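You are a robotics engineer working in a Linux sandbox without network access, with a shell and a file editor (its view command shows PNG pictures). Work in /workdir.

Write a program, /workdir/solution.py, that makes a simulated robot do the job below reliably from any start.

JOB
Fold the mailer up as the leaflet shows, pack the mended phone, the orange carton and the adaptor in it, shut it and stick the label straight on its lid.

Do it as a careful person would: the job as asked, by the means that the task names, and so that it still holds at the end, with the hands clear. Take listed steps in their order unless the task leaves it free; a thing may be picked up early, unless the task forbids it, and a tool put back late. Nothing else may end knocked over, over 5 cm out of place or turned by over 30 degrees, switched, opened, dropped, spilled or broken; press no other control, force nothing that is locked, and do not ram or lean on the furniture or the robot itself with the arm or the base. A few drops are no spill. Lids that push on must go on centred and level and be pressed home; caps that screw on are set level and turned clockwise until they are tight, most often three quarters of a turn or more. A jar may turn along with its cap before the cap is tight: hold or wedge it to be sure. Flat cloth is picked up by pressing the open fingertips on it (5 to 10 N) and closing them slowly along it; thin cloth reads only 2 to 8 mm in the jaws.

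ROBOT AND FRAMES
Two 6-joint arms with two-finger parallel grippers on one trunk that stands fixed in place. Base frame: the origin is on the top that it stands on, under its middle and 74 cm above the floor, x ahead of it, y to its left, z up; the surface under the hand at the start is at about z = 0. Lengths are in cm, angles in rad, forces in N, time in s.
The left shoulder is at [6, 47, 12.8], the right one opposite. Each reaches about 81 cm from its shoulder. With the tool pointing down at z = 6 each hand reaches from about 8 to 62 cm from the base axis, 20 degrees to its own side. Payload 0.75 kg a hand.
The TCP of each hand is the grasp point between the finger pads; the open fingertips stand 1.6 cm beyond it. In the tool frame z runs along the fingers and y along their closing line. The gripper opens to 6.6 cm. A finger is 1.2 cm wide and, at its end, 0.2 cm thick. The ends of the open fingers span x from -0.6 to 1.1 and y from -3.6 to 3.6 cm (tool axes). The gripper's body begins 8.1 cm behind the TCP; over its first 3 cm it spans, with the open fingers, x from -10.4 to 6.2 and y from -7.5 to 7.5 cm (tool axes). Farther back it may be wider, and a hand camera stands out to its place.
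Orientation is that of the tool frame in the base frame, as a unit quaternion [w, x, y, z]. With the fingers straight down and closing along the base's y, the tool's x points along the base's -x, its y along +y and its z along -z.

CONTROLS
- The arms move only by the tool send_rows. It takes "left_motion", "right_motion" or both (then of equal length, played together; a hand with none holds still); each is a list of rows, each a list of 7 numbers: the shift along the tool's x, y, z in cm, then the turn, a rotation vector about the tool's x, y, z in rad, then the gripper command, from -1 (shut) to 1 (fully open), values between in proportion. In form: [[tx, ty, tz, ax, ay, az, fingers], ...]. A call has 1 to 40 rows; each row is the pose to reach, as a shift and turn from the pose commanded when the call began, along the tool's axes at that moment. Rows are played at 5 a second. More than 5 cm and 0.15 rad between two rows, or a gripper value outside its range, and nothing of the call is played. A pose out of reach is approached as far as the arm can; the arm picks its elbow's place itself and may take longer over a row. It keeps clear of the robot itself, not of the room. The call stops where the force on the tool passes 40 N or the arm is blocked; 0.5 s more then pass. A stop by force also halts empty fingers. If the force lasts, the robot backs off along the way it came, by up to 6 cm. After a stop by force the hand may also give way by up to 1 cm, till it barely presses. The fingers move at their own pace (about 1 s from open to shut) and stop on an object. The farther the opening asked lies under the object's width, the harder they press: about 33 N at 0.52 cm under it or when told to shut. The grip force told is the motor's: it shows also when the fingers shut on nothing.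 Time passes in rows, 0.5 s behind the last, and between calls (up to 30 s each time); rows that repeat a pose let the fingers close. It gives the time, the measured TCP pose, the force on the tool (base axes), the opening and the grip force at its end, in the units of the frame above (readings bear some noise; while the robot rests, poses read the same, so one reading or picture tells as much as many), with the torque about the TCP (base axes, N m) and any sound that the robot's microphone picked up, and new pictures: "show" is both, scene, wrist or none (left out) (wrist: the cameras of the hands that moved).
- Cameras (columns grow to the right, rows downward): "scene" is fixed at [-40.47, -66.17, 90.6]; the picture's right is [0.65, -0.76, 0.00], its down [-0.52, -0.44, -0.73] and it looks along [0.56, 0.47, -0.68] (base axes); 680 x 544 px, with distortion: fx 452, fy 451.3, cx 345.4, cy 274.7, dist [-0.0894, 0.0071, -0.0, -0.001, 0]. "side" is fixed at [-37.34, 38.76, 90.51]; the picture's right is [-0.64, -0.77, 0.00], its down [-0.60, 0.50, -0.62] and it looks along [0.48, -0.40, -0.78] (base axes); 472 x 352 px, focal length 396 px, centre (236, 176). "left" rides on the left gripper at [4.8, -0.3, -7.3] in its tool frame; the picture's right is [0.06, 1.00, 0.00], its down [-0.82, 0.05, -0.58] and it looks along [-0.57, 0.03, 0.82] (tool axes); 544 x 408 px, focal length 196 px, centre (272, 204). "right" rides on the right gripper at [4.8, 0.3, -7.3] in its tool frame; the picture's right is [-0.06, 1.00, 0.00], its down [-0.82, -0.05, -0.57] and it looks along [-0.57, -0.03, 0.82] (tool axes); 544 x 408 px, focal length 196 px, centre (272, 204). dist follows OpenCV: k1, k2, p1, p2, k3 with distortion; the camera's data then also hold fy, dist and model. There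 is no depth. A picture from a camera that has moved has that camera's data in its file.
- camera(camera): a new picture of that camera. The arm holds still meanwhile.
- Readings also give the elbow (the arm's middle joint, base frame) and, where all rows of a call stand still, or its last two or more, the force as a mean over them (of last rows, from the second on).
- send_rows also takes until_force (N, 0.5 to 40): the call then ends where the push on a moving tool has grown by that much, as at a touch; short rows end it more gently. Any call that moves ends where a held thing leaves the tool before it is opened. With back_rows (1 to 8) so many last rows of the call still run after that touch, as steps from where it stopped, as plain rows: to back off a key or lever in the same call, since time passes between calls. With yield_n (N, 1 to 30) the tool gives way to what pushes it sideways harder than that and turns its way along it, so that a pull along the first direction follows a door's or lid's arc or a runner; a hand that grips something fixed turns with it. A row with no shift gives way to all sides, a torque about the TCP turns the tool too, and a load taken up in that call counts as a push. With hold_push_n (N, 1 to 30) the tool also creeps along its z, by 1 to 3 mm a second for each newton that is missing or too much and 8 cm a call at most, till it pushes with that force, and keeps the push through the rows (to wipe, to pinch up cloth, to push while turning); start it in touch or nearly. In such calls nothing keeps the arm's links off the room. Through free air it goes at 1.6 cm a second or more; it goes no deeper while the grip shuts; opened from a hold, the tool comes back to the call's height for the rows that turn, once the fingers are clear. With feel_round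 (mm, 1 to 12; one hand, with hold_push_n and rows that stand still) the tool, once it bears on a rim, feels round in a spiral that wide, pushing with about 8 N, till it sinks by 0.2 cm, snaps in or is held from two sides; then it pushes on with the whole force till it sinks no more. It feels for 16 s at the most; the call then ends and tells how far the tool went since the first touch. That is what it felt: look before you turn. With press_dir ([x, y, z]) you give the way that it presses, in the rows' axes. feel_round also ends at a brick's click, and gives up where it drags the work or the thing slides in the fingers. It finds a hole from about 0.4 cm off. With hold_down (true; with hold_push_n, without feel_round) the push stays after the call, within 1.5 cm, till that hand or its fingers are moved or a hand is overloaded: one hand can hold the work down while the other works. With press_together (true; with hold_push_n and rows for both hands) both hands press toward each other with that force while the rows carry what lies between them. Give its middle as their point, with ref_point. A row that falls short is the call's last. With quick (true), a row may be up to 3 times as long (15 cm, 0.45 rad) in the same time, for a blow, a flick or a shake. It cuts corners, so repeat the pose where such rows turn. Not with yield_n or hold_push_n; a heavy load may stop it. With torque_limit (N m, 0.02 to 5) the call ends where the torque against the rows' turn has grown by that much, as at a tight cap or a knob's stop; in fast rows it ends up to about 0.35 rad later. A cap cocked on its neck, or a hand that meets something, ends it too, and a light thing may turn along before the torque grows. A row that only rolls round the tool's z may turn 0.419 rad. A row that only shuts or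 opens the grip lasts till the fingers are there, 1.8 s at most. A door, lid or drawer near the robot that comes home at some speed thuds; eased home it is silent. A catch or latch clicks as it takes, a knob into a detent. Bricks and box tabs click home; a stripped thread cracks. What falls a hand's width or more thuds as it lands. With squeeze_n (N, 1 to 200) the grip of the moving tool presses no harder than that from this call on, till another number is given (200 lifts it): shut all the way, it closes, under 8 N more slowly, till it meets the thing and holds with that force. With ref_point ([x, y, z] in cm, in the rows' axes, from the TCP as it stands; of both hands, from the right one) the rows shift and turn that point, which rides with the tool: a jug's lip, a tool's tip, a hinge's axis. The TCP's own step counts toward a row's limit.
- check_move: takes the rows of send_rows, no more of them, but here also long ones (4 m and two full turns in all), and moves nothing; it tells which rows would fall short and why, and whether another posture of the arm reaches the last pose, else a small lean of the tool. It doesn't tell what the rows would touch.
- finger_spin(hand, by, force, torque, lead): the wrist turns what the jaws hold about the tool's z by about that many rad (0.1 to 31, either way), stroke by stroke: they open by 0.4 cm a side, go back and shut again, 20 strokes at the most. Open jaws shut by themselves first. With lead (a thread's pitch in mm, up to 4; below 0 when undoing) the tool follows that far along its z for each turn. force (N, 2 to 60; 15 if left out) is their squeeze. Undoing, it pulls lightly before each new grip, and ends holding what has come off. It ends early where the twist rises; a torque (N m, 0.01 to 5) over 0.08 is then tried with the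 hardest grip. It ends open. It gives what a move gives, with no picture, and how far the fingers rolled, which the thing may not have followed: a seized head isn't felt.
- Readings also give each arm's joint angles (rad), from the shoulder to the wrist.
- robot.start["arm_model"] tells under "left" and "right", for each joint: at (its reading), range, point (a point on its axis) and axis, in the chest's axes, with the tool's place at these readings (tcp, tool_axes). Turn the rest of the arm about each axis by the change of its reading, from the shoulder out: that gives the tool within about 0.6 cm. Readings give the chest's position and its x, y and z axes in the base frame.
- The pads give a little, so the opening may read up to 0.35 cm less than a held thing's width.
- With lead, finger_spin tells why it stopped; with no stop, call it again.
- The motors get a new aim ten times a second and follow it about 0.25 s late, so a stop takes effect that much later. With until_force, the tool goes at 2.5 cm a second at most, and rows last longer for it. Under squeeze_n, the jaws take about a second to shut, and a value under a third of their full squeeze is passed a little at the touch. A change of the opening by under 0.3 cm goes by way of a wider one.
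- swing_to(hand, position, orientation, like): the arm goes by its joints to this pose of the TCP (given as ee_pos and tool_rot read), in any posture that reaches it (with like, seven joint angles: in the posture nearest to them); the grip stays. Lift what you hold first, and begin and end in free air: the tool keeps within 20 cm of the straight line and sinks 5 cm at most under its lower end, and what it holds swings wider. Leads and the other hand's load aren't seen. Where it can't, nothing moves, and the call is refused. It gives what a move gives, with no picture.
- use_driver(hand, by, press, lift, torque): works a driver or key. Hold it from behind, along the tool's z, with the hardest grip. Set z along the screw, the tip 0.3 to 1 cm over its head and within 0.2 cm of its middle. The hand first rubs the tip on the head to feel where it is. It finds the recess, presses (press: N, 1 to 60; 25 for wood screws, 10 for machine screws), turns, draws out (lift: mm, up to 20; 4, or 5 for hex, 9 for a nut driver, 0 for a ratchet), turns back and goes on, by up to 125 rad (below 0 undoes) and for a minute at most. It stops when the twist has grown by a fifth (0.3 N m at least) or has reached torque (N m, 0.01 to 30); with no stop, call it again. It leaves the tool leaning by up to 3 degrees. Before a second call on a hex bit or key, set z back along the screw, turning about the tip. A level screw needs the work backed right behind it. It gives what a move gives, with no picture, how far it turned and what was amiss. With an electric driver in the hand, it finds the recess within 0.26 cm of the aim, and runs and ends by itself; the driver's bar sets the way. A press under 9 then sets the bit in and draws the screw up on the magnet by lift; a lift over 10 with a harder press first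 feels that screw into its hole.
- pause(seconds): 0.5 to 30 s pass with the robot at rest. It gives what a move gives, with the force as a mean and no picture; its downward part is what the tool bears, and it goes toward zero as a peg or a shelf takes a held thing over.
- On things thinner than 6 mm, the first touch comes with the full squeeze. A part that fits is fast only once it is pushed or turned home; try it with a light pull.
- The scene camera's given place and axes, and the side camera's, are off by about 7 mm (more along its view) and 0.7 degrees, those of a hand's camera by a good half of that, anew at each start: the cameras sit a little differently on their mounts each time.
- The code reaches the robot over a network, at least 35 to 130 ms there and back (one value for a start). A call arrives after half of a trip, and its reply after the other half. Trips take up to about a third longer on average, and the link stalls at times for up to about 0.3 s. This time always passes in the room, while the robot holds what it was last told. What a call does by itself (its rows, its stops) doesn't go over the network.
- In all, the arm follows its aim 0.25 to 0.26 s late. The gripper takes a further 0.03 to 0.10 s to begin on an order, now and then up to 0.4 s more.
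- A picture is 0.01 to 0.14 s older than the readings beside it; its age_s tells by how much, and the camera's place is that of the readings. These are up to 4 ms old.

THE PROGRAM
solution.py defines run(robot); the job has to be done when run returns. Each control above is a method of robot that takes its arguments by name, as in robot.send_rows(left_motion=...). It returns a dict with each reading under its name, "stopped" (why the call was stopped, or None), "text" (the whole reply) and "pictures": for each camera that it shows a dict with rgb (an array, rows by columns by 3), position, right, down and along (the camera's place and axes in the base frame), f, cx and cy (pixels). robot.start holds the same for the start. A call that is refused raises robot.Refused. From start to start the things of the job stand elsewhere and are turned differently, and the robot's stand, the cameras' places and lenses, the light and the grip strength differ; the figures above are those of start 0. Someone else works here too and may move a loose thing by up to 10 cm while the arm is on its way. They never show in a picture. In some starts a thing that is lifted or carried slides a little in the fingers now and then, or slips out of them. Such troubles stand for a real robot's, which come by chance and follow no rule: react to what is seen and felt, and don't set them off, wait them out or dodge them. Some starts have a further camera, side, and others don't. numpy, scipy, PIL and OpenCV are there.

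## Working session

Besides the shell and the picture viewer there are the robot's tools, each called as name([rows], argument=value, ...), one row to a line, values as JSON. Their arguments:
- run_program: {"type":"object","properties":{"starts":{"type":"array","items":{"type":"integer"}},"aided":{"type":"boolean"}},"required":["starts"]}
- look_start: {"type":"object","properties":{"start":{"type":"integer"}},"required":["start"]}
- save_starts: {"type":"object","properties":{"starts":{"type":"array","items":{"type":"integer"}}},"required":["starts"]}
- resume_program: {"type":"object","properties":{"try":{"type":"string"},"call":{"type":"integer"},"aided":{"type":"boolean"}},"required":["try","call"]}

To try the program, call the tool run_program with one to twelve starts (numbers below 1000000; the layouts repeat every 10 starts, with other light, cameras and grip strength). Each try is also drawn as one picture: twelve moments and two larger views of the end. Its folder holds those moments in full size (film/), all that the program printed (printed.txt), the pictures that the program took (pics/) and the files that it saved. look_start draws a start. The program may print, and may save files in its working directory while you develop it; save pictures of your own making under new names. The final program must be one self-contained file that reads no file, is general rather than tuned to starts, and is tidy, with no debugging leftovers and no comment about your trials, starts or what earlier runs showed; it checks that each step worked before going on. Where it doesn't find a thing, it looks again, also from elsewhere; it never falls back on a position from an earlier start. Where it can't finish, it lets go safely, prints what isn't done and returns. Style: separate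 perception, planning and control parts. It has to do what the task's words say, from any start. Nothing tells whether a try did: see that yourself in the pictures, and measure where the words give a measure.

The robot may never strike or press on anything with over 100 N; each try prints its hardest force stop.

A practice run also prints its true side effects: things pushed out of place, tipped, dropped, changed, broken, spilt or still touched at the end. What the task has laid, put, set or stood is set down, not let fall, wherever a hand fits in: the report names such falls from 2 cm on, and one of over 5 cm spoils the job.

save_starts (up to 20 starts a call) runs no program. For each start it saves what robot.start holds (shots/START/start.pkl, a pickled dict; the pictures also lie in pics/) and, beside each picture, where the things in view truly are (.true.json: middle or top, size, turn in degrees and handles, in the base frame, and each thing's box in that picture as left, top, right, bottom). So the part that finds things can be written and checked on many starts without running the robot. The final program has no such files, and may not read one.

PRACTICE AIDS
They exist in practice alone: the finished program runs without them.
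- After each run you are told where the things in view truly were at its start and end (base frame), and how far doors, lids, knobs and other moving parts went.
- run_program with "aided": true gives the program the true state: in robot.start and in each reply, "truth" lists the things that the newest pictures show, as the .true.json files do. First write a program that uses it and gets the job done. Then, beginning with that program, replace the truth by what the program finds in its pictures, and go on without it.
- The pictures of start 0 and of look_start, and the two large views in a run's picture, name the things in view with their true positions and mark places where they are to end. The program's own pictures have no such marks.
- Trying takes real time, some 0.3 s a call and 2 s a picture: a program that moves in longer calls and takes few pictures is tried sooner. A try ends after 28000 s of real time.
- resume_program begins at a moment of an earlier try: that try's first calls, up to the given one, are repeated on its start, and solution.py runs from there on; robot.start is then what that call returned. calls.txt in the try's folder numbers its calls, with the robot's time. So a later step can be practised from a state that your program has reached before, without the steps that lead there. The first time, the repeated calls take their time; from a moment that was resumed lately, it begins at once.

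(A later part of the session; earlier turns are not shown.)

```bash
cd /workdir && cat src/00_head.py src/10_model.py src/30_planning.py src/40_control.py
```

```text
"""Fold a roll-end mailer, pack three things in it, shut it and label it.

The file has five parts: geometry, models, perception, control and the job.
Lengths are in cm, forces in N, panel angles in degrees, joint angles in rad.
"""
import cv2
import numpy as np
from scipy.ndimage import map_coordinates
from scipy.spatial.distance import cdist
from scipy.spatial.transform import Rotation


class Failed(Exception):
    """A step could not be done."""


# =============================================================================
# Geometry
# =============================================================================

EX, EY, EZ = np.eye(3)


def vec(*values):
    return np.array(values, float)


def unit(v):
    v = np.asarray(v, float)
    return v / np.linalg.norm(v)


def expm(rotvec):
    """Rotation matrix of a rotation vector."""
    angle = np.sqrt(rotvec @ rotvec)
    if angle < 1e-12:
        return np.eye(3)
    x, y, z = rotvec / angle
    k = np.array([[0, -z, y], [z, 0, -x], [-y, x, 0]])
    return np.eye(3) + np.sin(angle) * k + (1 - np.cos(angle)) * k @ k


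def logm(matrix):
    """Rotation vector of a rotation matrix."""
    return Rotation.from_matrix(matrix).as_rotvec()


def turn(axis, degrees):
    return expm(unit(axis) * np.radians(degrees))


def sind(degrees):
    return np.sin(np.radians(degrees))


def cosd(degrees):
    return np.cos(np.radians(degrees))


def heading(v):
    return np.degrees(np.arctan2(v[1], v[0]))


def wrap(degrees, period=360.0):
    return (degrees + period / 2) % period - period / 2


class Pose:
    """A rigid transform: rotation R, then shift p."""

    def __init__(self, p=(0, 0, 0), R=np.eye(3)):
        self.p, self.R = np.array(p, float), np.array(R, float)

    def __matmul__(self, other):
        if isinstance(other, Pose):
            return Pose(self.p + self.R @ other.p, self.R @ other.R)
        return np.asarray(other, float) @ self.R.T + self.p

    def inv(self):
        return Pose(-self.R.T @ self.p, self.R.T)

    def shifted(self, shift):
        return Pose(self.p + shift, self.R)

    def nudged(self, delta):
        """Shifted by delta[:3] and turned about its own origin by delta[3:]."""
        return Pose(self.p + delta[:3], expm(delta[3:]) @ self.R)

    def minus(self, other):
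        """The nudge that takes the other pose to this one."""
        return np.r_[self.p - other.p, logm(self.R @ other.R.T)]

    @property
    def yaw(self):
        return heading(self.R[:, 0])


def flat_pose(x, y, yaw, z=0.0):
    return Pose((x, y, z), turn(EZ, yaw))


def hinge(point, axis, degrees):
    """The transform that turns about a line."""
    rot = turn(axis, degrees)
    return Pose(point - rot @ np.asarray(point, float), rot)


def jacobian(function, x, step=1e-5):
    value = function(x)
    return value, np.array([(function(x + d) - value) / step for d in np.eye(len(x)) * step]).T


# =============================================================================
# Models: the mailer, the gripper and the arms
# =============================================================================

# The mailer's frame has its origin under the middle of the base, x (u) towards
# the lid, y (v) to the left and z up.
CARD = 0.3
HALF_DEPTH, HALF_WIDTH, WALL = 6.15, 10.3, 7.1
LID_LENGTH, LID_HALF_WIDTH = 11.95, 9.2
SIDES = {"L": 1, "R": -1}


def _make_panels():
    """name: (parent, point on the crease, its axis, outline in the flat blank)."""
    panels = {
        "base": (None, None, None, [(-6.15, -10.3), (6.15, -10.3), (6.15, 10.3), (-6.15, 10.3)]),
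        "front": ("base", (-6.15, 0), (0, 1),
                  [(-6.15, -10), (-6.15, 10), (-13.25, 10), (-13.25, 1.1), (-12.5, 0.8),
                   (-12.15, 0), (-12.5, -0.8), (-13.25, -1.1), (-13.25, -10)]),
        "back": ("base", (6.15, 0), (0, -1), [(6.15, -10), (13.25, -10), (13.25, 10), (6.15, 10)]),
        "lid": ("back", (13.25, 0), (0, -1), [(13.25, -9.2), (25.2, -9.2), (25.2, 9.2), (13.25, 9.2)]),
        "tuck": ("lid", (25.2, 0), (0, -1),
                 [(25.2, -8.8), (29.9, -8.8), (31.25, -8.2), (31.8, -6.8), (31.8, 6.8),
                  (31.25, 8.2), (29.9, 8.8), (25.2, 8.8)]),
    }
    ear = [(6.5, 10), (13.0, 10), (12.85, 13.2), (11.45, 15.7), (6.9, 15.7), (6.5, 15.2)]
    wing = [(13.6, 9.2), (24.5, 9.2), (22.4, 15.4), (18.6, 15.4), (16.6, 14.2), (15.1, 12.75), (14.1, 11.2)]
    for side, s in SIDES.items():
        def add(name, parent, crease, outline, su=1):
            mirrored = [(su * u, s * v) for u, v in outline][::s * su]
            panels[name + side] = (parent, (0, s * crease), (s, 0), mirrored)
        add("outer", "base", 10.3, [(-6.27, 10.3), (6.27, 10.3), (6.27, 17.4), (-6.27, 17.4)])
        add("top", "outer" + side, 17.4, [(-5.85, 17.4), (5.85, 17.4), (5.85, 18.1), (-5.85, 18.1)])
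        add("inner", "top" + side, 18.1, [(-5.85, 18.1), (5.85, 18.1), (5.55, 24.95), (-5.55, 24.95)])
        add("frontear", "front", 10.0, ear, -1)
        add("backear", "back", 10.0, ear)
        add("wing", "lid", 9.2, wing)
    return panels


PANELS = _make_panels()
OUTLINES = {name: np.array([(u, v, CARD / 2) for u, v in panel[3]]) for name, panel in PANELS.items()}


def panel_poses(angles):
    """For each panel the transform from the flat blank to its folded place."""
    poses = {"base": Pose()}
    for name, (parent, point, axis, _) in PANELS.items():
        if parent:
            angle = angles.get(name, 0.0)
            poses[name] = poses[parent]
            if angle:
                poses[name] = poses[parent] @ hinge(vec(*point, CARD / 2), vec(*axis, 0), angle)
    return poses


# Poses of a hand are those of its tip: the point between the fingers' ends.
TIP = Pose((0.23, 0, 1.65))
FULL_OPENING = 6.6
FINGER_HALF_WIDTH, FINGER_END = 0.5, 0.23


def tool_axes(along, camera_side):
    """Tool axes with the fingers along one direction and the camera towards another."""
    z = unit(along)
    x = unit(camera_side - z * (z @ camera_side))
    return np.column_stack([x, np.cross(z, x), z])


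DOWN = tool_axes(-EZ, -EX)
JOINTS = [0, 1, 3, 4, 5, 6]


class Chain:
    """An arm's nominal kinematics, as its motors read it."""

    def __init__(self, start, hand):
        model, chest = start["arm_model"][hand], vec(*start["chest position"])
        self.home = np.array(model["at"])[JOINTS]
        self.limits = np.array(model["range"])[JOINTS]
        self.points = np.array(model["point"])[JOINTS] + chest
        self.axes = np.array([unit(a) for a in np.array(model["axis"])[JOINTS]])
        self.tcp = Pose(chest + model["tcp"], Rotation.from_matrix(np.array(model["tool_axes"]).T).as_matrix())

    def links(self, q):
        """The TCP's pose, and a point and the axis of each joint."""
        rot, shift, points, axes = np.eye(3), np.zeros(3), [], []
        for point, axis, angle in zip(self.points, self.axes, q - self.home):
            points.append(rot @ point + shift)
            axes.append(rot @ axis)
            step = expm(axis * angle)
            shift = shift + rot @ (point - step @ point)
            rot = rot @ step
        return Pose(shift, rot) @ self.tcp, np.array(points), np.array(axes)

    def forward(self, q):
        return self.links(q)[0]

    def inverse(self, goal, seed):
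        q = np.array(seed, float)
        for _ in range(80):
            pose, points, axes = self.links(q)
            error = goal.minus(pose) * [1, 1, 1, 20, 20, 20]
            if np.abs(error).max() < 1e-3:
                break
            jac = np.vstack([np.cross(axes, pose.p - points).T, 20 * axes.T])
            step = np.linalg.solve(jac.T @ jac + 0.01 * np.eye(6), jac.T @ error)
            q += step * min(1.0, 0.3 / np.abs(step).max())
        return q

    def sag_and_play(self, q):
        """Per joint: how far it hangs from its aim, and half the width of its dead band."""
        pose, points, axes = self.links(q)
        lever = np.einsum("ij,ij->i", axes, np.cross(pose @ vec(-1, 0, -11) - points, -EZ))
        sag = vec(0, 0.38 * lever[1], 9.7, 1.1 * lever[3], 0.4 * lever[4], 0)
        play = vec(1.8, 0.29 * abs(lever[1]), 9.0, 3.6, 4.2, 4.5)
        return sag / 1000, play / 1000


class ArmModel:
    """Where an arm's tip and camera truly are at given motor readings.

    The 17 calibration values are the joints' offsets, a shift and tilt of the
    arm's foot, and the error of the camera's mount.
    """

    SPREAD = np.r_[[0.015] * 3, [0.04] * 3, [0.25] * 3, [0.005] * 2, [0.6, 0.6, 1.0], [0.006] * 3]

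    def __init__(self, chain, mount):
        self.chain, self.nominal_mount = chain, mount
        self.values = np.zeros(17)

    def foot(self, values):
        rot, point = expm(np.r_[values[9:11], 0]), self.chain.points[0]
        return Pose(point - rot @ point + values[6:9], rot)

    def tcp(self, q, values):
        return self.foot(values) @ self.chain.forward(q + values[:6])

    def tip(self, q):
        return self.tcp(q, self.values) @ TIP

    def camera(self, q, values=None):
        values = self.values if values is None else values
        return self.tcp(q, values) @ self.nominal_mount.nudged(values[11:])

    def joints_for(self, tip, seed):
        offsets = self.values[:6]
        return self.chain.inverse(self.foot(self.values).inv() @ tip @ TIP.inv(), seed + offsets) - offsets


# =============================================================================
# Planning: what is in the way, and paths round it
# =============================================================================

def _finger_balls():
    """(x, y, z, radius) of balls that fill a shut finger, in the tip's frame."""
    rows = [(0, 0.15, -0.4, 0.45), (0, 0.3, -1.2, 0.6)]
    for depth, columns in ((2.2, 2), (3.4, 2), (4.8, 2), (6.4, 3), (8.3, 3)):
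        inner, outer = 0.073 * depth, min(0.23 + 0.34 * depth, 2.6)
        radius = (outer - inner) / 2 + 0.2
        for x in np.linspace(-min(0.5 + 0.31 * depth, 2.6) + radius, 0.5 + 0.33 * min(depth, 6.4) - radius, columns):
            rows.append((x, (inner + outer) / 2, -depth, radius))
    return np.array(rows)


FINGER_BALLS = _finger_balls()
BODY_BALLS = np.array([(x, y, -11.2, 1.7) for x in (-0.9, 1.4) for y in np.linspace(-6.1, 6.1, 6)]
                      + [(3.5, 0, -9.9, 1.1), (5.2, 0, -9.7, 1.2)]
                      + [(0, 0, -depth, 3.4) for depth in (13.5, 16.5, 19.5, 22)]
                      + [(-5, 0, -14.3, 2.3), (-8.4, -0.6, -14, 2.4), (-8.4, 0.6, -14, 2.4)])
FINGERTIP_BALLS = 4


def hand_balls(tip, gap):
    """The gripper as balls; the first few are the fingers' ends."""
    finger = FINGER_BALLS + [0, gap / 2, 0, 0]
    balls = np.vstack([np.stack([finger, finger * [1, -1, 1, 1]], 1).reshape(-1, 4), BODY_BALLS])
    return np.c_[tip @ balls[:, :3], balls[:, 3]]


def ball_row(start, end, radius, count):
    return np.c_[np.linspace(start, end, count), np.full(count, radius)]


def arm_balls(model, joints, gap):
    """The gripper and the forearm as balls."""
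    tcp, points, _ = model.chain.links(joints + model.values[:6])
    foot = model.foot(model.values)
    return np.vstack([hand_balls(foot @ tcp @ TIP, gap), ball_row(foot @ points[4], foot @ points[2], 3.6, 9)[1:]])


def _distance_map(outline, cell=0.2, border=8):
    """The distance from a panel's outline on a grid, and the grid's first corner."""
    corner = outline[:, :2].min(0) - border
    outside = np.ones(((outline[:, :2].max(0) + border - corner) / cell).astype(int)[::-1], np.uint8)
    cv2.fillPoly(outside, [((outline[:, :2] - corner) / cell).round().astype(np.int32)], 0)
    return cv2.distanceTransform(outside, cv2.DIST_L2, 5) * cell, corner, cell


DISTANCE_MAPS = {name: _distance_map(outline) for name, outline in OUTLINES.items()}
TRUNK_BALLS = np.vstack([ball_row((0, 0, 1), (0, 0, 6), 4.9, 3), ball_row((-1, 0, 10), (-14, 0, 50), 2.8, 16)]
                        + [[(6, 47 * s, 4, 8.5), (6, 47 * s, 13, 6)] for s in (1, -1)])
BACK_BOARD_X = 59.0


class Block:
    """An upright box that stands on the table."""

    def __init__(self, x, y, yaw, size):
        self.pose, self.size = flat_pose(x, y, yaw, size[2] / 2), vec(*size)

    def distances(self, points):
        beyond = np.abs(self.pose.inv() @ points) - self.size / 2
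        return np.linalg.norm(np.maximum(beyond, 0), axis=1) + np.minimum(beyond.max(1), 0)


class Room:
    """What a hand has to keep clear of: the mailer's panels, blocks, the robot and further balls."""

    def __init__(self, blocks, mailer=None, angles=None, balls=(), without=()):
        self.blocks, self.balls = blocks, np.vstack([TRUNK_BALLS, *balls])
        self.panels = {name: (mailer @ pose).inv() for name, pose in panel_poses(angles).items()
                       if name not in without} if mailer else {}

    def gaps(self, balls):
        """For each obstacle, how far the nearest of these balls is from it."""
        centres, radii = balls[:, :3], balls[:, 3]
        found = {"table": (centres[:, 2] - radii).min(), "board": (BACK_BOARD_X - centres[:, 0] - radii).min(),
                 "robot": (cdist(centres, self.balls[:, :3]) - radii[:, None] - self.balls[:, 3]).min()}
        for name, block in self.blocks.items():
            found[name] = (block.distances(centres) - radii).min()
        for name, to_panel in self.panels.items():
            local, (distances, corner, cell) = to_panel @ centres, DISTANCE_MAPS[name]
            column, row = np.clip((local[:, :2] - corner) / cell + 0.5, 0, vec(*distances.shape[::-1]) - 1).astype(int).T
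            found[name] = (np.hypot(distances[row, column], local[:, 2] - CARD / 2) - CARD / 2 - radii).min()
        return found

    def clearance(self, balls):
        return min(self.gaps(balls).values())


def joint_margin(chain, joints):
    """How far the arm is from its joints' limits and from a straight wrist."""
    return min((joints - chain.limits[:, 0]).min(), (chain.limits[:, 1] - joints).min(), abs(joints[4]) - 0.12)


JOINT_REACH = vec(45, 45, 35, 20, 22, 11)


def plan_route(model, start, goal, gap, room, margin=1.5):
    """Joint angles that lead from start to goal through free air, or None.

    Two trees grow towards each other. Near its ends the route may be as close
    to things as the ends are themselves.
    """
    def apart(a, b):
        return np.linalg.norm((a - b) * JOINT_REACH, axis=-1)

    ends = [(q, min(room.clearance(arm_balls(model, q, gap)) - 0.2, margin)) for q in (start, goal)]

    def free(q):
        needed = min([margin] + [least + 0.1 * apart(q, end) for end, least in ends])
        return joint_margin(model.chain, q) > 0.03 and room.clearance(arm_balls(model, q, gap)) >= needed

    def advance(a, b, limit=np.inf):
        """The farthest free point on the way from a to b."""
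        count, last = int(apart(a, b) / 1.2) + 1, a
        for k in range(1, count + 1):
            q = a + (b - a) * k / count
            if k * 1.2 > limit or not free(q):
                return last
            last = q
        return b

    def shorten(route):
        """Leaves out corners, and cuts across those that stay."""
        for cut in (0.5, 0.3, 0.2):
            k = 0
            while k < len(route) - 2:
                far = next((j for j in range(len(route) - 1, k + 1, -1) if advance(route[k], route[j]) is route[j]), k + 1)
                route = route[:k + 1] + route[far:]
                k += 1
            for k in range(len(route) - 2, 0, -1):
                a, b = (route[k] + (route[k + side] - route[k]) * cut for side in (-1, 1))
                if advance(a, b) is b:
                    route = route[:k] + [a, b] + route[k + 1:]
        return route[1:]

    random = np.random.default_rng(0)
    trees = [[[start]], [[goal]]]
    for attempt in range(600):
        grown, other = trees[attempt % 2], trees[1 - attempt % 2]
        target = start if attempt == 0 else start + (goal - start) * random.random() + random.normal(
            0, 8 + attempt / 20, 6) / JOINT_REACH - [0, 0.1, 0.2, 0, 0, 0]
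        branch = min(grown, key=lambda path: apart(path[-1], target))
        branch = branch + [advance(branch[-1], target, 15)]
        grown.append(branch)
        meeting = min(other, key=lambda path: apart(path[-1], branch[-1]))
        reached = advance(meeting[-1], branch[-1])
        if reached is branch[-1]:
            return shorten((branch + meeting[::-1])[::1 if attempt % 2 == 0 else -1])
        other.append(meeting + [reached])
    return None

# =============================================================================
# Control
# =============================================================================

HANDS = {"left": 1, "right": -1}
ROW_TIME = 0.2


def read_pose(reply, hand):
    w, x, y, z = reply[hand + "_tool_rot"]
    return Pose(reply[hand + "_ee_pos"], Rotation.from_quat([x, y, z, w]).as_matrix())


class Hand:
    """One arm: its model, its latest readings, what it was told and what is wanted of it."""

    def __init__(self, start, name):
        self.name, self.side = name, HANDS[name]
        self.chain = Chain(start, name)
        camera = View(start["pictures"][name], name).pose
        self.model = ArmModel(self.chain, read_pose(start, name).inv() @ camera)
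        self.read(start)
        self.accept_place()
        self.gap = self.opening

    def read(self, reply):
        self.read_tcp = read_pose(reply, self.name)
        self.joints = self.chain.inverse(self.read_tcp, np.array(reply[self.name + "_joint angles"])[JOINTS])
        self.force = vec(*reply[self.name + "_wrist_force"])
        self.opening = reply[self.name + "_opening"]

    def accept_place(self):
        """After a stop the robot aims at where it stands."""
        self.aim, self.wanted = self.read_tcp, self.joints.copy()
        self.lean = np.zeros(6)

    @property
    def tip(self):
        return self.model.tip(self.joints)

    @property
    def goal(self):
        return self.model.tip(self.wanted)

    def aim_for(self, joints):
        """The TCP pose to command so that the joints, with their sag and friction, get to these angles."""
        step = joints - self.wanted
        self.lean = np.where(np.abs(step) > 3e-4, np.sign(step), self.lean)
        self.wanted = joints
        sag, play = self.chain.sag_and_play(joints)
        return self.chain.forward(joints - sag + self.lean * play)

    def solve(self, tip, seed):
        joints, limits = self.model.joints_for(tip, seed), self.chain.limits
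        if (np.abs(self.model.tip(joints).minus(tip)).max() > 0.02
                or (joints < limits[:, 0] + 0.04).any() or (joints > limits[:, 1] - 0.04).any()):
            raise Failed(f"the {self.name} hand cannot reach {tip.p.round(1)} (joints {joints.round(2)})")
        return joints

    def line(self, waypoints, speed):
        """Rows (joints, opening) along straight lines through tip poses, or (pose, opening) pairs."""
        rows, pose, joints, gap = [], self.goal, self.wanted, self.gap
        for waypoint in waypoints:
            end, end_gap = waypoint if isinstance(waypoint, tuple) else (waypoint, gap)
            delta = end.minus(pose)
            count = int(max(np.linalg.norm(delta[:3]) / min(speed * ROW_TIME, 3.0), np.linalg.norm(delta[3:]) / 0.1,
                            abs(end_gap - gap) / 1.4)) + 1
            for k in range(1, count + 1):
                joints = self.solve(pose.nudged(delta * k / count), joints)
                rows.append((joints, gap + (end_gap - gap) * k / count))
            pose, gap = end, end_gap
        return rows

    def posture(self, tip):
        """The joint angles for a tip pose with the wrist the usual way round, or None."""
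        to_tip = tip.p - self.chain.points[0]
        for roll in (0, 2, -2):
            seed = vec(self.chain.home[0], 0.1, 2.0, 0, 1.0, roll)
            seed[0] += np.radians(heading(to_tip) - heading(self.chain.tcp.p - self.chain.points[0]))
            joints = self.model.joints_for(tip, seed)
            joints[[3, 5]] = wrap(joints[[3, 5]], 2 * np.pi)
            if np.abs(self.model.tip(joints).minus(tip)).max() < 0.02 and joints[4] > 0:
                return joints if joint_margin(self.chain, joints) > 0.04 else None
        return None

    def through(self, route, gap, speed):
        """Rows along straight lines in joint space."""
        rows, joints = [], self.wanted
        for end in route:
            count = int(np.linalg.norm((end - joints) * JOINT_REACH) / (speed * ROW_TIME)) + 1
            rows += [(joints + (end - joints) * k / count, gap) for k in range(1, count + 1)]
            joints = end
        return rows

    def balls(self):
        return arm_balls(self.model, self.joints, self.gap)


class Rig:
    """Both arms and the cameras."""

    def __init__(self, robot):
        self.robot = robot
        self.hands = {name: Hand(robot.start, name) for name in HANDS}
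        self.left, self.right = self.hands["left"], self.hands["right"]
        self.reply = robot.start

    def take(self, reply):
        self.reply = reply
        for hand in self.hands.values():
            hand.read(reply)
        return reply

    def look(self, name):
        picture = self.robot.camera(camera=name)["pictures"][name]
        if name not in HANDS:
            return View(picture, name)
        hand = self.hands[name]
        view = View(picture, name, hand.joints, hand.opening)
        view.pose = hand.model.camera(hand.joints)
        return view

    def swing(self, hand, tip, seed=None):
        """Goes through free air by the joints; this also makes the commanded pose known."""
        joints = hand.model.joints_for(tip, hand.wanted if seed is None else seed)
        hand.aim = hand.aim_for(joints)
        x, y, z, w = Rotation.from_matrix(hand.aim.R).as_quat().tolist()
        reply = self.take(self.robot.swing_to(hand=hand.name, position=hand.aim.p.tolist(), orientation=[w, x, y, z],
                                              like=np.insert(joints, 2, 0.0).tolist()))
        if reply["stopped"]:
            hand.accept_place()
        return not reply["stopped"]

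    def play(self, paths, **options):
        """Plays rows for one hand or both together. Tells whether they ran to their end."""
        rows, last = [], {hand: hand.aim for hand in paths}
        for k in range(max(len(path) for path in paths.values())):
            row = {hand: path[min(k, len(path) - 1)] for hand, path in paths.items()}
            aims = {hand: hand.aim_for(joints) for hand, (joints, _) in row.items()}
            steps = {hand: aims[hand].minus(last[hand]) for hand in paths}
            parts = int(max(max(np.linalg.norm(d[:3]) / 4.8, np.linalg.norm(d[3:]) / 0.145) for d in steps.values())) + 1
            rows += [{hand: (last[hand].nudged(steps[hand] * i / parts), row[hand][1]) for hand in paths}
                     for i in range(1, parts + 1)]
            last = aims
        for first in range(0, len(rows), 40):
            motions = {}
            for hand in paths:
                to_tool, motion = hand.aim.inv(), []
                for row in rows[first:first + 40]:
                    hand.aim, hand.gap = row[hand]
                    step = to_tool @ hand.aim
                    grip = float(np.clip(2 * hand.gap / FULL_OPENING - 1, -1, 1))
                    motion.append([*step.p.tolist(), *logm(step.R).tolist(), grip])
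                motions[hand.name + "_motion"] = motion
            if self.take(self.robot.send_rows(**motions, **options))["stopped"]:
                for hand in paths:
                    hand.accept_place()
                return False
            if "out of reach" in self.reply["text"]:
                raise Failed("an arm fell short of its path")
        return True

    def move(self, hand, *waypoints, speed=15.0, **options):
        return self.play({hand: hand.line(waypoints, speed)}, **options)
```

```bash
cd /workdir && cat dev/dbg.py dev/steps.py dev/e27.py dev/e23.py; cat off.py
```

```text
import pickle, time, os
np.set_printoptions(precision=2, suppress=True, linewidth=200)
TRUTH={}; T0=time.time(); CALLS=[0]
SHORT={'mailer lid':'lid','mailer tuck flap':'tuck','mailer back wall':'back','mailer front wall':'front'}
for _s,_n in(('left','L'),('right','R')):
    for _a,_b in(('lid wing','wing'),('back ear','backear'),('front ear','frontear'),('inner wall','inner'),('outer wall','outer'),('wall top','top')): SHORT[f'mailer {_s} {_a}']=_b+_n
NOW={}
CLOCK=[0]
def _note(reply):
    CLOCK[0]=reply.get('clock',CLOCK[0])
    odd=[l for l in reply['text'].split('\n') if l and not l.startswith(('taken','clock','left_','right_','chest','left joints allow','right joints allow','stops so far'))]
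    if odd: print('   >> call',CALLS[0],' | '.join(odd)[:300])
    for t in reply.get('truth') or []:
        TRUTH[t['name']]=t
        if 'now' in t: NOW[SHORT[t['name']]]=(t['now'],CLOCK[0])
class Spy:
    def __init__(s,r): s._r=r; s.start=r.start; s.Refused=r.Refused
    def __getattr__(s,n):
        f=getattr(s._r,n)
        def g(**kw):
            r=f(**kw); CALLS[0]+=1; _note(r); return r
        return g
def angles(rig=None):
    return ' '.join(f"{k}={v:.0f}{'' if rig is None or rig.reply['clock']-t<1 else '?'}" for k,(v,t) in NOW.items() if abs(v)>.7)
def true_angles(): return {k:v for k,(v,t) in NOW.items()}
def rep(rig,hand,tag='',B=Pose()):
    Bi=B.inv(); t=Bi@hand.tip; g=Bi@hand.goal; e=t.minus(g)
    print(f'{tag} {hand.name[0]} goal',g.p,'err',e[:3],np.degrees(e[3:]).round(1),'F',(Bi.R@hand.force).round(1),'w',hand.opening)
def mstate():
    t=TRUTH['mailer']; return f"mailer {t['centre']} {t['yaw']+90} tilt {t['tilt']}"
def overlay(view,M,ang,name,sc=1,pose=None):
    im=cv2.resize(cv2.cvtColor(view.rgb,cv2.COLOR_RGB2BGR),None,fx=sc,fy=sc,interpolation=cv2.INTER_CUBIC)
    for n,P in panel_poses(ang).items():
        X=M@P@OUTLINES[n]
        if (view.depth(X,pose)<1).any(): continue
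        cv2.polylines(im,[np.round(((view.project(X,pose)+.5)*sc-.5)*16).astype(np.int32)],True,(255,255,0),1,cv2.LINE_AA,4)
    if name: cv2.imwrite(name,im)
    return im
def dump(o):
    return {k:(('Pose',v.p,v.R) if isinstance(v,Pose) else v) for k,v in o.items()}
def undump(o):
    return {k:(Pose(v[1],v[2]) if isinstance(v,tuple) and len(v)==3 and isinstance(v[0],str) and v[0]=='Pose' else v) for k,v in o.items()}
def save_state(rig,name,**extra):
    S=dict(reply={k:v for k,v in rig.reply.items() if k!='pictures'},calls=CALLS[0],start={k:v for k,v in FIRST[0].items()},extra=dump(extra),now=dict(NOW),truth=dict(TRUTH),
      hands={n:dump(dict(values=h.model.values,aim=h.aim,wanted=h.wanted,lean=h.lean,gap=h.gap)) for n,h in rig.hands.items()})
    pickle.dump(S,open(f'state_{name}.pkl','wb')); print('STATE',name,'call',CALLS[0],'clock',rig.reply['clock'],'real',round(time.time()-T0))
FIRST=[]
def new_rig(robot):
    FIRST.append(robot.start); _note(robot.start); return Rig(Spy(robot))
def load_state(robot,path):
    S=pickle.load(open('/workdir/runs/'+path,'rb')); FIRST.append(S['start']); CALLS[0]=S['calls']; CLOCK[0]=S['reply']['clock']; NOW.update(S['now']); TRUTH.update(S['truth'])
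    rig=Rig.__new__(Rig); rig.robot=Spy(robot); rig.hands={n:Hand(S['start'],n) for n in HANDS}; rig.left,rig.right=rig.hands['left'],rig.hands['right']
    rig.take(S['reply'])
    for n,h in rig.hands.items():
        d=undump(S['hands'][n]); h.model.values=d.pop('values'); h.__dict__.update(d)
    return rig,undump(S['extra'])
def park_pose(hand): return Pose((26,hand.side*30,27),tool_axes(-EZ,vec(-1,hand.side,0)))
def calibrate(rig):
    start=rig.robot.start
    blank,score=find_blank([View(start['pictures'][n],n) for n in('scene','side') if n in start['pictures']])
    cal=Calibration({n:h.model for n,h in rig.hands.items()},blank)
    for hand in rig.hands.values(): rig.swing(hand,park_pose(hand))
    for hand in rig.hands.values():
        s=hand.side; c=vec(max(blank.p[0],18),blank.p[1],0); views=[]
        for shift,along,cam in (((4,4,20),(0,0,-1),(-1,0,0)),((4,12,12),(0.55,-0.2,-1),(-0.5,1,0)),((12,4,15),(0,0,-1),(0.6,1,0)),((6,12,11),(-0.55,-0.3,-1),(1,0.6,0)),((8,-4,13),(0,-0.6,-1),(-1,0,0))):
            m=vec(1,s,1)
            rig.move(hand,Pose(c+m*shift,tool_axes(m*along,m*cam)),speed=20); 
            views.append(rig.look(hand.name))
        print('fingers',cal.add_fingers(hand.name,views),hand.model.values[11:14])
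        for v in views:
            ok=cal.add_blank(v,2.0 if not cal.sightings else 1.0); mis=cal.solve()
        print(mis)
        rig.move(hand,hand.goal.shifted(10*EZ),park_pose(hand),speed=20)
    for h in rig.hands.values(): print(np.degrees(h.model.values[:6]),h.model.values[6:9],np.degrees(h.model.values[9:11]),h.model.values[11:14])
    print(cal.blank.p,cal.blank.yaw,mstate())
    return cal
def true_pose():
    t=TRUTH['mailer']; return flat_pose(*t['centre'][:2],t['yaw']+90)
def see(rig,tag='',cam='scene'):
    v=rig.look(cam); print('  ==',tag,angles(rig),'|',mstate()); return v
def lean(side,tilt,fwd=0,cam=1):
    """body leans to own side by tilt, to the front by fwd; camera (+x) side towards cam*u"""
    return tool_axes(vec(np.tan(np.radians(fwd)),-side*np.tan(np.radians(tilt)),-1),vec(cam,0,0))
def show(rig,hand,M,name,ang=None,sc=2):
    v=rig.look(hand.name); im=overlay(v,M,true_angles() if ang is None else ang,None,sc)
    pts=hand.model.tcp(hand.joints,hand.model.values)@finger_edges(hand.opening)[0]
    for p in v.project(pts): cv2.circle(im,tuple(np.round((p+.5)*sc-.5).astype(int).tolist()),1,(0,255,0),-1)
    cv2.imwrite(name,im); return v
def drag(rig,B,target):
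    L,R=rig.left,rig.right
    H={h:Pose((13.8,h.side*12.3,0),lean(h.side,12)) for h in (L,R)}
    def both(f,speed=15): rig.play({h:h.line(f(h),speed) for h in (L,R)})
    both(lambda h:[(B@H[h].shifted(vec(0,h.side*3,10)),0),B@H[h].shifted(vec(.3,h.side*1.2,1))])
    both(lambda h:[B@H[h].shifted(vec(.3,h.side*1.2,-.3))],3)
    z={h:h.tip.p[2]-.12 for h in (L,R)}; print(z.values())
    d=target.minus(B)
    both(lambda h:[B.nudged(d*k/4)@H[h].shifted(z[h]*EZ) for k in range(5)],4)
    both(lambda h:[h.goal.shifted(3*EZ)],5); see(rig)
    return true_pose()
def stance(azimuth,tilt,spin=0):
    out=vec(cosd(azimuth),sind(azimuth),0)
    return tool_axes(-out*sind(tilt)-EZ*cosd(tilt),out*cosd(tilt)-EZ*sind(tilt))@turn(EZ,spin)
def st(hand,az,tilt,spin=0): return stance(hand.side*az,tilt,hand.side*spin)
def hold(rig,hand,B,u,v,A,depth=1.3,via=(),z=.3):
    H=B@Pose((u,v,z),A); up=-H.R[:,2]*.5+EZ*.5
    rig.move(hand,*via,(H.shifted(8*up),0),H.shifted(EZ*.8)); rig.move(hand,H.shifted(-depth*EZ),speed=3); rep(rig,hand,'hold',B)
def lift(rig,hand,h=8):
    rig.move(hand,hand.goal.shifted(2*EZ),hand.goal.shifted(2*EZ+(h-2)*(EZ*.5-.5*hand.goal.R[:,2])))
def full():
    t=TRUTH['mailer']; return f"{t['centre']} {t['yaw']+90} tilt {t['tilt']} {t['foot_top_z']}"
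def mid(n): return TRUTH[[k for k,v in SHORT.items() if v==n][0]]['centre']
def fat(point,A,gap,toward):
    """tip pose and gap that put the finger on the side `toward` at the point"""
    return Pose(point,A)@Pose((0,-np.sign(A[:,1]@toward)*gap/2,0)),gap
def inB(B,ws): return [(B@w[0],w[1]) if isinstance(w,tuple) else B@w for w in ws]
def hold2(rig,hand,B,u,v,A,depth=1.5,gap=6.4,via=(),z=.3):
    H=B@Pose((u,v,z),A); up=-H.R[:,2]*.5+EZ*.5
    rig.move(hand,*via,(H.shifted(8*up),gap),H.shifted(EZ*.8)); rig.move(hand,H.shifted(-depth*EZ),speed=3); rep(rig,hand,'hold',B)
def sc(hand,az,tilt,cam):
    """written for the left hand: body leans to az by tilt, camera side towards heading cam"""
    m=vec(1,hand.side,1); return tool_axes(-m*vec(cosd(az)*sind(tilt),sind(az)*sind(tilt),cosd(tilt)),m*vec(cosd(cam),sind(cam),0))
def finger_points(gap):
    t=np.r_[0,np.arange(.1,8.01,.1)]; rows=[]
    for x,y in((-.5-.31*t,.073*t),(-.5-.31*t,.23+.34*t),(.5+.24*t,.073*t),(.5+.24*t,.23+.34*t)):
        for s in(1,-1): rows.append(np.c_[x,s*(y+gap/2),-t])
    return np.vstack(rows)
def inside(p,O):
    ins=np.zeros(len(p),bool)
    for a,b in zip(O,np.roll(O,-1,0)):
        if a[1]!=b[1]: ins^=((a[1]>p[:,1])!=(b[1]>p[:,1]))&(p[:,0]<a[0]+(p[:,1]-a[1])*(b[0]-a[0])/(b[1]-a[1]))
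    return ins
def behind(ang,names,u,v,A,extra=0):
    """closed tip pose that just touches the outer face of the (coplanar) panels, its tip under blank point u,v"""
    P=panel_poses(ang)[names[0]]; X=finger_points(0)@(P.R.T@A).T+vec(u,v,0)
    m=np.any([inside(X,OUTLINES[n]) for n in names],0)
    return Pose(P@vec(u,v,-X[m,2].max()-extra),A)
def gp(room,T,gap,skip=FINGERTIP_BALLS,n=3):
    g=room.gaps(hand_balls(T,gap)[skip:]); return ' '.join(f'{k} {g[k]:.1f}' for k in sorted(g,key=g.get)[:n])
class C: pass
def go(h,*ws,speed=8,**k): assert C.rig.move(h,*inB(C.B,ws),speed=speed,**k)
def here(h): return C.B.inv()@h.goal
def tell(h,t,c='scene'): rep(C.rig,h,t,C.B); see(C.rig,t,c)
def upd(c='scene'): C.rig.look(c); C.B=true_pose()
def blocks():
    out={n:Block(*TRUTH[n]['centre'][:2],TRUTH[n]['yaw'],TRUTH[n]['size']) for n in('mended phone','orange carton','adaptor') if n in TRUTH}
    t=TRUTH['label']; p=flat_pose(*t['centre'][:2],t['yaw'])@vec(0,3.5,0); out['feeder']=Block(p[0],p[1],t['yaw'],(12.5,16,t['centre'][2])); out['leaflet']=Block(56,-50,0,(26,46,28))
    return out
def room(h,**k): return Room(blocks(),C.B,{**true_angles(),**k},[(C.L if h is C.R else C.R).balls()])
def travel(h,T,gap=None,frame=None):
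    gap=h.gap if gap is None else gap; T=(frame or C.B)@T; q=h.posture(T); assert q is not None,'no posture'
    r=plan_route(h.model,h.wanted,q,max(gap,h.gap),room(h)); assert r is not None,'no route '+gp(room(h),T,gap,0)+' / '+gp(room(h),h.goal,gap,0)
    assert C.rig.play({h:h.through(r,gap,22)})
def park(h): travel(h,park_pose(h),frame=Pose())
def press(h,u,v,A,depth,gap=0,via=()):
    H=Pose((u,v,.3),A); up=-H.R[:,2]*.5+EZ*.5
    travel(h,H.shifted(3*up),gap); go(h,H.shifted(EZ*.8),speed=15); go(h,H.shifted(-depth*EZ),speed=3); rep(C.rig,h,'hold',C.B)
def s_poke():
    L,R=C.L,C.R
    press(L,8.9,-3.5,st(L,85,35,-85),1.6)
    v=-6; edge=vec(-13.25,v,0); A=stance(180,8,-90); gap=5; pre=1.8
    def P(d,z,phi=0): return fat(hinge(vec(6.15,0,0),EY,phi)@edge-EX*d+EZ*z,A,gap,-EX)
    def where(): p=(C.B.inv()@R.tip).p-(P(0,0)[0].p); return round(-p[0],2),round(p[2],2)
    for top in (30,54):
        go(R,P(1.5,4),P(.9,.7),speed=15); go(R,P(.9,-.4),speed=3); d,z0=where()
        go(R,P(-pre*.8,z0-.1),speed=2); d,z=where(); print(z0,d,z)
        go(R,*[P(d-pre*(1 if a<32 else .4),z0,a) for a in np.arange(6,top+1,6)],speed=10)
        if top>30: tell(R,'poked','left')
        go(R,*[P(d+.2*k,z0,top*(1-k/8)) for k in range(1,5)],P(1.5,z0,top*.35),speed=10); tell(R,'rest','left')
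AF=stance(180,35,-90)
def PF(u,z): return fat(vec(u,-6,z),AF,3,-EX)
def QF(phi,r=5.5): return PF(-6.15-r*cosd(phi)-.2*sind(phi),.15+r*sind(phi)-.2*cosd(phi))
def s_precrease():
    L,R=C.L,C.R
    go(R,PF(-15,6),PF(-14.5,.7),PF(-12,.7),speed=10)
    lift(C.rig,L,9); press(L,0,-1,st(L,70,35,-70),1)
    go(R,*[QF(a) for a in np.linspace(8,68,5)]); tell(R,'top','left')
    go(R,*[QF(a) for a in np.linspace(68,15,4)],PF(-15.5,2),PF(-15.5,8),speed=12); tell(R,'rest','left')
def s_back():
    L,R=C.L,C.R
    A=sc(R,180,42,0)
    go(R,Pose((-10,-9,10),sc(R,180,30,70)),Pose((-7,-7,10),A),speed=15)
    lift(C.rig,L,10); go(L,Pose((12,18,12),st(L,90,45,0)),speed=15); upd()
    press(R,-3.3,-3,A,.7,5); upd(); tell(R,'held')
    G=['back','backearL','lid','wingL']
    def T(phi,r,v,az,t,e=0): return behind({'back':phi},G,6.15+r,v,st(L,az,t,0),e)
    t0=Pose((19.8,14,.8),st(L,90,52,0))
    go(L,(t0.shifted(vec(0,3,3)),0),t0.shifted(vec(0,3,0)),t0); tell(L,'under')
    for ws in (((25,13.9,14,90,56),(38,13.9,13.8,80,62),(52,13.5,13.3,65,72),(70,12,12,55,72)),((85,9,8,55,62),(100,6,5,55,52),(115,6,4,52,48),(130,6,3,50,45)),((145,6,3,45,42),(160,6,3,45,42)),((170,6,3,45,42),)):
        go(L,*[T(*w) for w in ws]); tell(L,f'phi {ws[-1][0]}')
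    go(L,*[T(a,6,4,50,45) for a in (150,130,110,90)],T(65,6,6,60,62)); go(L,here(L).shifted(vec(3,14,4))); tell(L,'rest')
def s_front():
    L,R=C.L,C.R
    lift(C.rig,R,4); travel(R,*PF(-15.5,5)); upd()
    press(L,3,0,sc(L,100,30,0),1); upd()
    go(R,PF(-15,3),PF(-14.5,.5),PF(-12.3,.5),speed=10)
    go(R,*[QF(a) for a in np.linspace(8,135,10)]); tell(R,'mid','right')
    go(L,here(L).shifted(vec(0,0,2)),here(L).shifted(vec(1,4,10)),speed=15)
    go(R,*[QF(a) for a in np.linspace(135,165,4)]); tell(R,'top','right')
    go(R,*[QF(a) for a in np.linspace(165,60,7)],PF(-12,10),speed=12); tell(R,'rest')
def begin(robot,path):
    C.rig,S=load_state(robot,path); C.B=S['B']; C.L,C.R=C.rig.left,C.rig.right
def mark(n): save_state(C.rig,n,B=C.B)
EAR={'front':np.array([(-15,160,52,-90),(20,160,42,-70),(55,140,32,-50),(90,130,30,-40),(120,110,22,-25),(150,60,15,0),(175,20,22,0)]),
     'back':np.array([(-15,20,52,60),(20,40,52,80),(55,75,42,80),(90,100,24,30),(120,120,22,0),(150,140,22,0),(175,160,22,0)])}
def table(t,x): return [np.interp(x,t[:,0],c) for c in t.T[1:]]
def s_ear(h,which,top=180):
    side='L' if h.side>0 else 'R'; name=which+'ear'+side; su=1 if which=='back' else -1; wall=NOW[which][0]
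    def T(a,r=4.2,hh=2.2):
        P=panel_poses({which:wall,name:a})[name]
        return Pose(P@vec(su*(6.15+hh),h.side*(10+r),-.35),sc(h,*table(EAR[which],a)))
    a0=NOW[name][0]
    travel(h,T(a0-20).shifted(EZ*.5),0); tell(h,'at')
    for r in((a0,90),(105,140),(150,165),(170,top)):
        go(h,*[T(a) for a in np.linspace(*r,5)]); tell(h,f'ear {r[1]}',h.name)
    go(h,*[T(a) for a in np.linspace(top,62,7)]); go(h,here(h).shifted(-4*here(h).R[:,2])); tell(h,'rest',h.name)
def run(robot):
    begin(robot,'042_start2/state_b.pkl'); L,R=C.L,C.R
    s_front(); mark('a')
    lift(C.rig,L,5); park(L); upd()
    press(R,0,-5,sc(R,90,35,90),.8,6.4); upd(); mark('b')
    s_ear(L,'front'); upd(); s_ear(L,'back'); mark('c')
def roll_point(hand,a,s,u=0):
    side='L' if hand.side>0 else 'R'
    n='outer' if s<7.1 else 'inner'
    return panel_poses({'outer'+side:a[0],'top'+side:a[1],'inner'+side:a[2]})[n+side]@vec(u,hand.side*(10.3+s),-.05)
def run(robot):
    rig,S=load_state(robot,'027_start2/state_b.pkl'); B=S['B']; L,R=rig.left,rig.right
    h=L; out=h.side*EY; u=-3.5
    def A(t,az=90,cam=180): return sc(h,az,t,cam)
    def tell(t,c='scene'): rep(rig,h,t,B); see(rig,t,c)
    def go(*ws,speed=8): assert rig.move(h,*inB(B,ws),speed=speed)
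    lift(rig,L,8); go(Pose((0,20,10),A(30)),fat(vec(u,26.3,4),A(45),4,out),speed=15)
    hold(rig,R,B,8.7,-3,st(R,90,20,-90),1,via=[B@Pose((-15,-8,10),stance(180,8,-90)),B@Pose((-5,-10,10),st(R,90,20,0))])
    go(fat(vec(u,25.8,.3),A(45),4,out),fat(vec(u,24,.3),A(45),4,out)); tell('under')
    lift(rig,R,6); hold2(rig,R,B,-1,-3,st(R,90,38,0),depth=.6); tell('held')
    save_state(rig,'a',B=B)
    for ws in ((10,0,13.7,45,4,u),(25,4,13.2,45,4,u),(45,8,12.6,45,4,-3),(60,11,12.4,45,4,-2),(75,15,12.3,45,4,-1),(88,20,12.3,45,4,0)),((90,28,12.3,42,4,0),):
        go(*[fat(roll_point(h,(a,k,k),s,uu),A(t),g,out) for a,k,s,t,g,uu in ws]); tell('up')
    go(fat(roll_point(h,(90,34,34),12.3),A(30),0,out),*[fat(roll_point(h,(90,a,a),12.3),A(t),g,-out) for a,t,g in((42,10,0),(47,0,2),(49,0,6.4))]); tell('over')
    for a,g in((60,5.2),(72,3.6),(82,2.4),(90,1.3),(90,0)):
        p=roll_point(h,(90,a,a),12.3); p=p+out*(.5 if g==0 else 0)
        go(fat(p,A(0),g,-out),speed=4); tell(f'down {a}','left')
    go((B.inv()@h.goal,4)); tell('open'); go((B.inv()@h.goal).shifted(10*EZ)); tell('away')
import glob,pickle
exec(''.join(open(f).read() for f in sorted(glob.glob('/workdir/src/[0-4]*.py'))+['/workdir/dev/dbg.py','/workdir/dev/col.py']))
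START=pickle.load(open('/workdir/shots/2/start.pkl','rb'))
HH={n:Hand(START,n) for n in HANDS}
def ik(n,T):
    h=HH[n]; best=None
    for roll in(0,2,-2):
        q=h.model.joints_for(T,h.joints*[1,1,1,0,1,0]+[0,0,0,0,0,roll]); q=np.r_[q[:3],wrap(q[3],2*np.pi),q[4],wrap(q[5],2*np.pi)]
        m=np.minimum(q-h.chain.limits[:,0],h.chain.limits[:,1]-q).min()-10*np.abs(h.model.tip(q).minus(T)).max()
        if best is None or m>best[1]+1e-3: best=q,m
    return best
def best_stances(h,B,ways,azs=range(0,360,20),tilts=(12,22,32,42,52),cams=range(-180,180,30),want=1.8,smooth=.4,skip=8):
    """ways: (label, A->(tip,gap) or None, room in base frame)"""
    cand=[(a,t,c) for a in azs for t in tilts for c in cams]; layers=[]
    for lab,f,room in ways:
        rows=[]
        for c in cand:
            w=f(sc(h,*c))
            if w is None: continue
            cl=room.clearance(hand_balls(B@w[0],w[1])[skip:])
            if cl>-.3: rows.append((cl,c,w))
        rows.sort(key=lambda r:-min(r[0],want+1)); out=[]
        for cl,c,w in rows[:500]:
            q=h.posture(B@w[0])
            if q is not None: out.append((max(0,want-cl)**2+20*max(0,.35-joint_margin(h.chain,q))**2,c,w,q))
        layers.append(out)
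    cost=np.array([r[0] for r in layers[0]]); back=[]
    for a,b in zip(layers,layers[1:]):
        D=cost[:,None]+smooth*cdist([r[3] for r in a],[r[3] for r in b])**2; back.append(D.argmin(0)); cost=D.min(0)+[r[0] for r in b]
    k=[cost.argmin()]
    for bk in back[::-1]: k.insert(0,bk[k[0]])
    for (lab,f,room),l,i in zip(ways,layers,k): r=l[i]; print(lab,r[1],r[3],gp(room,B@r[2][0],r[2][1],skip))
```

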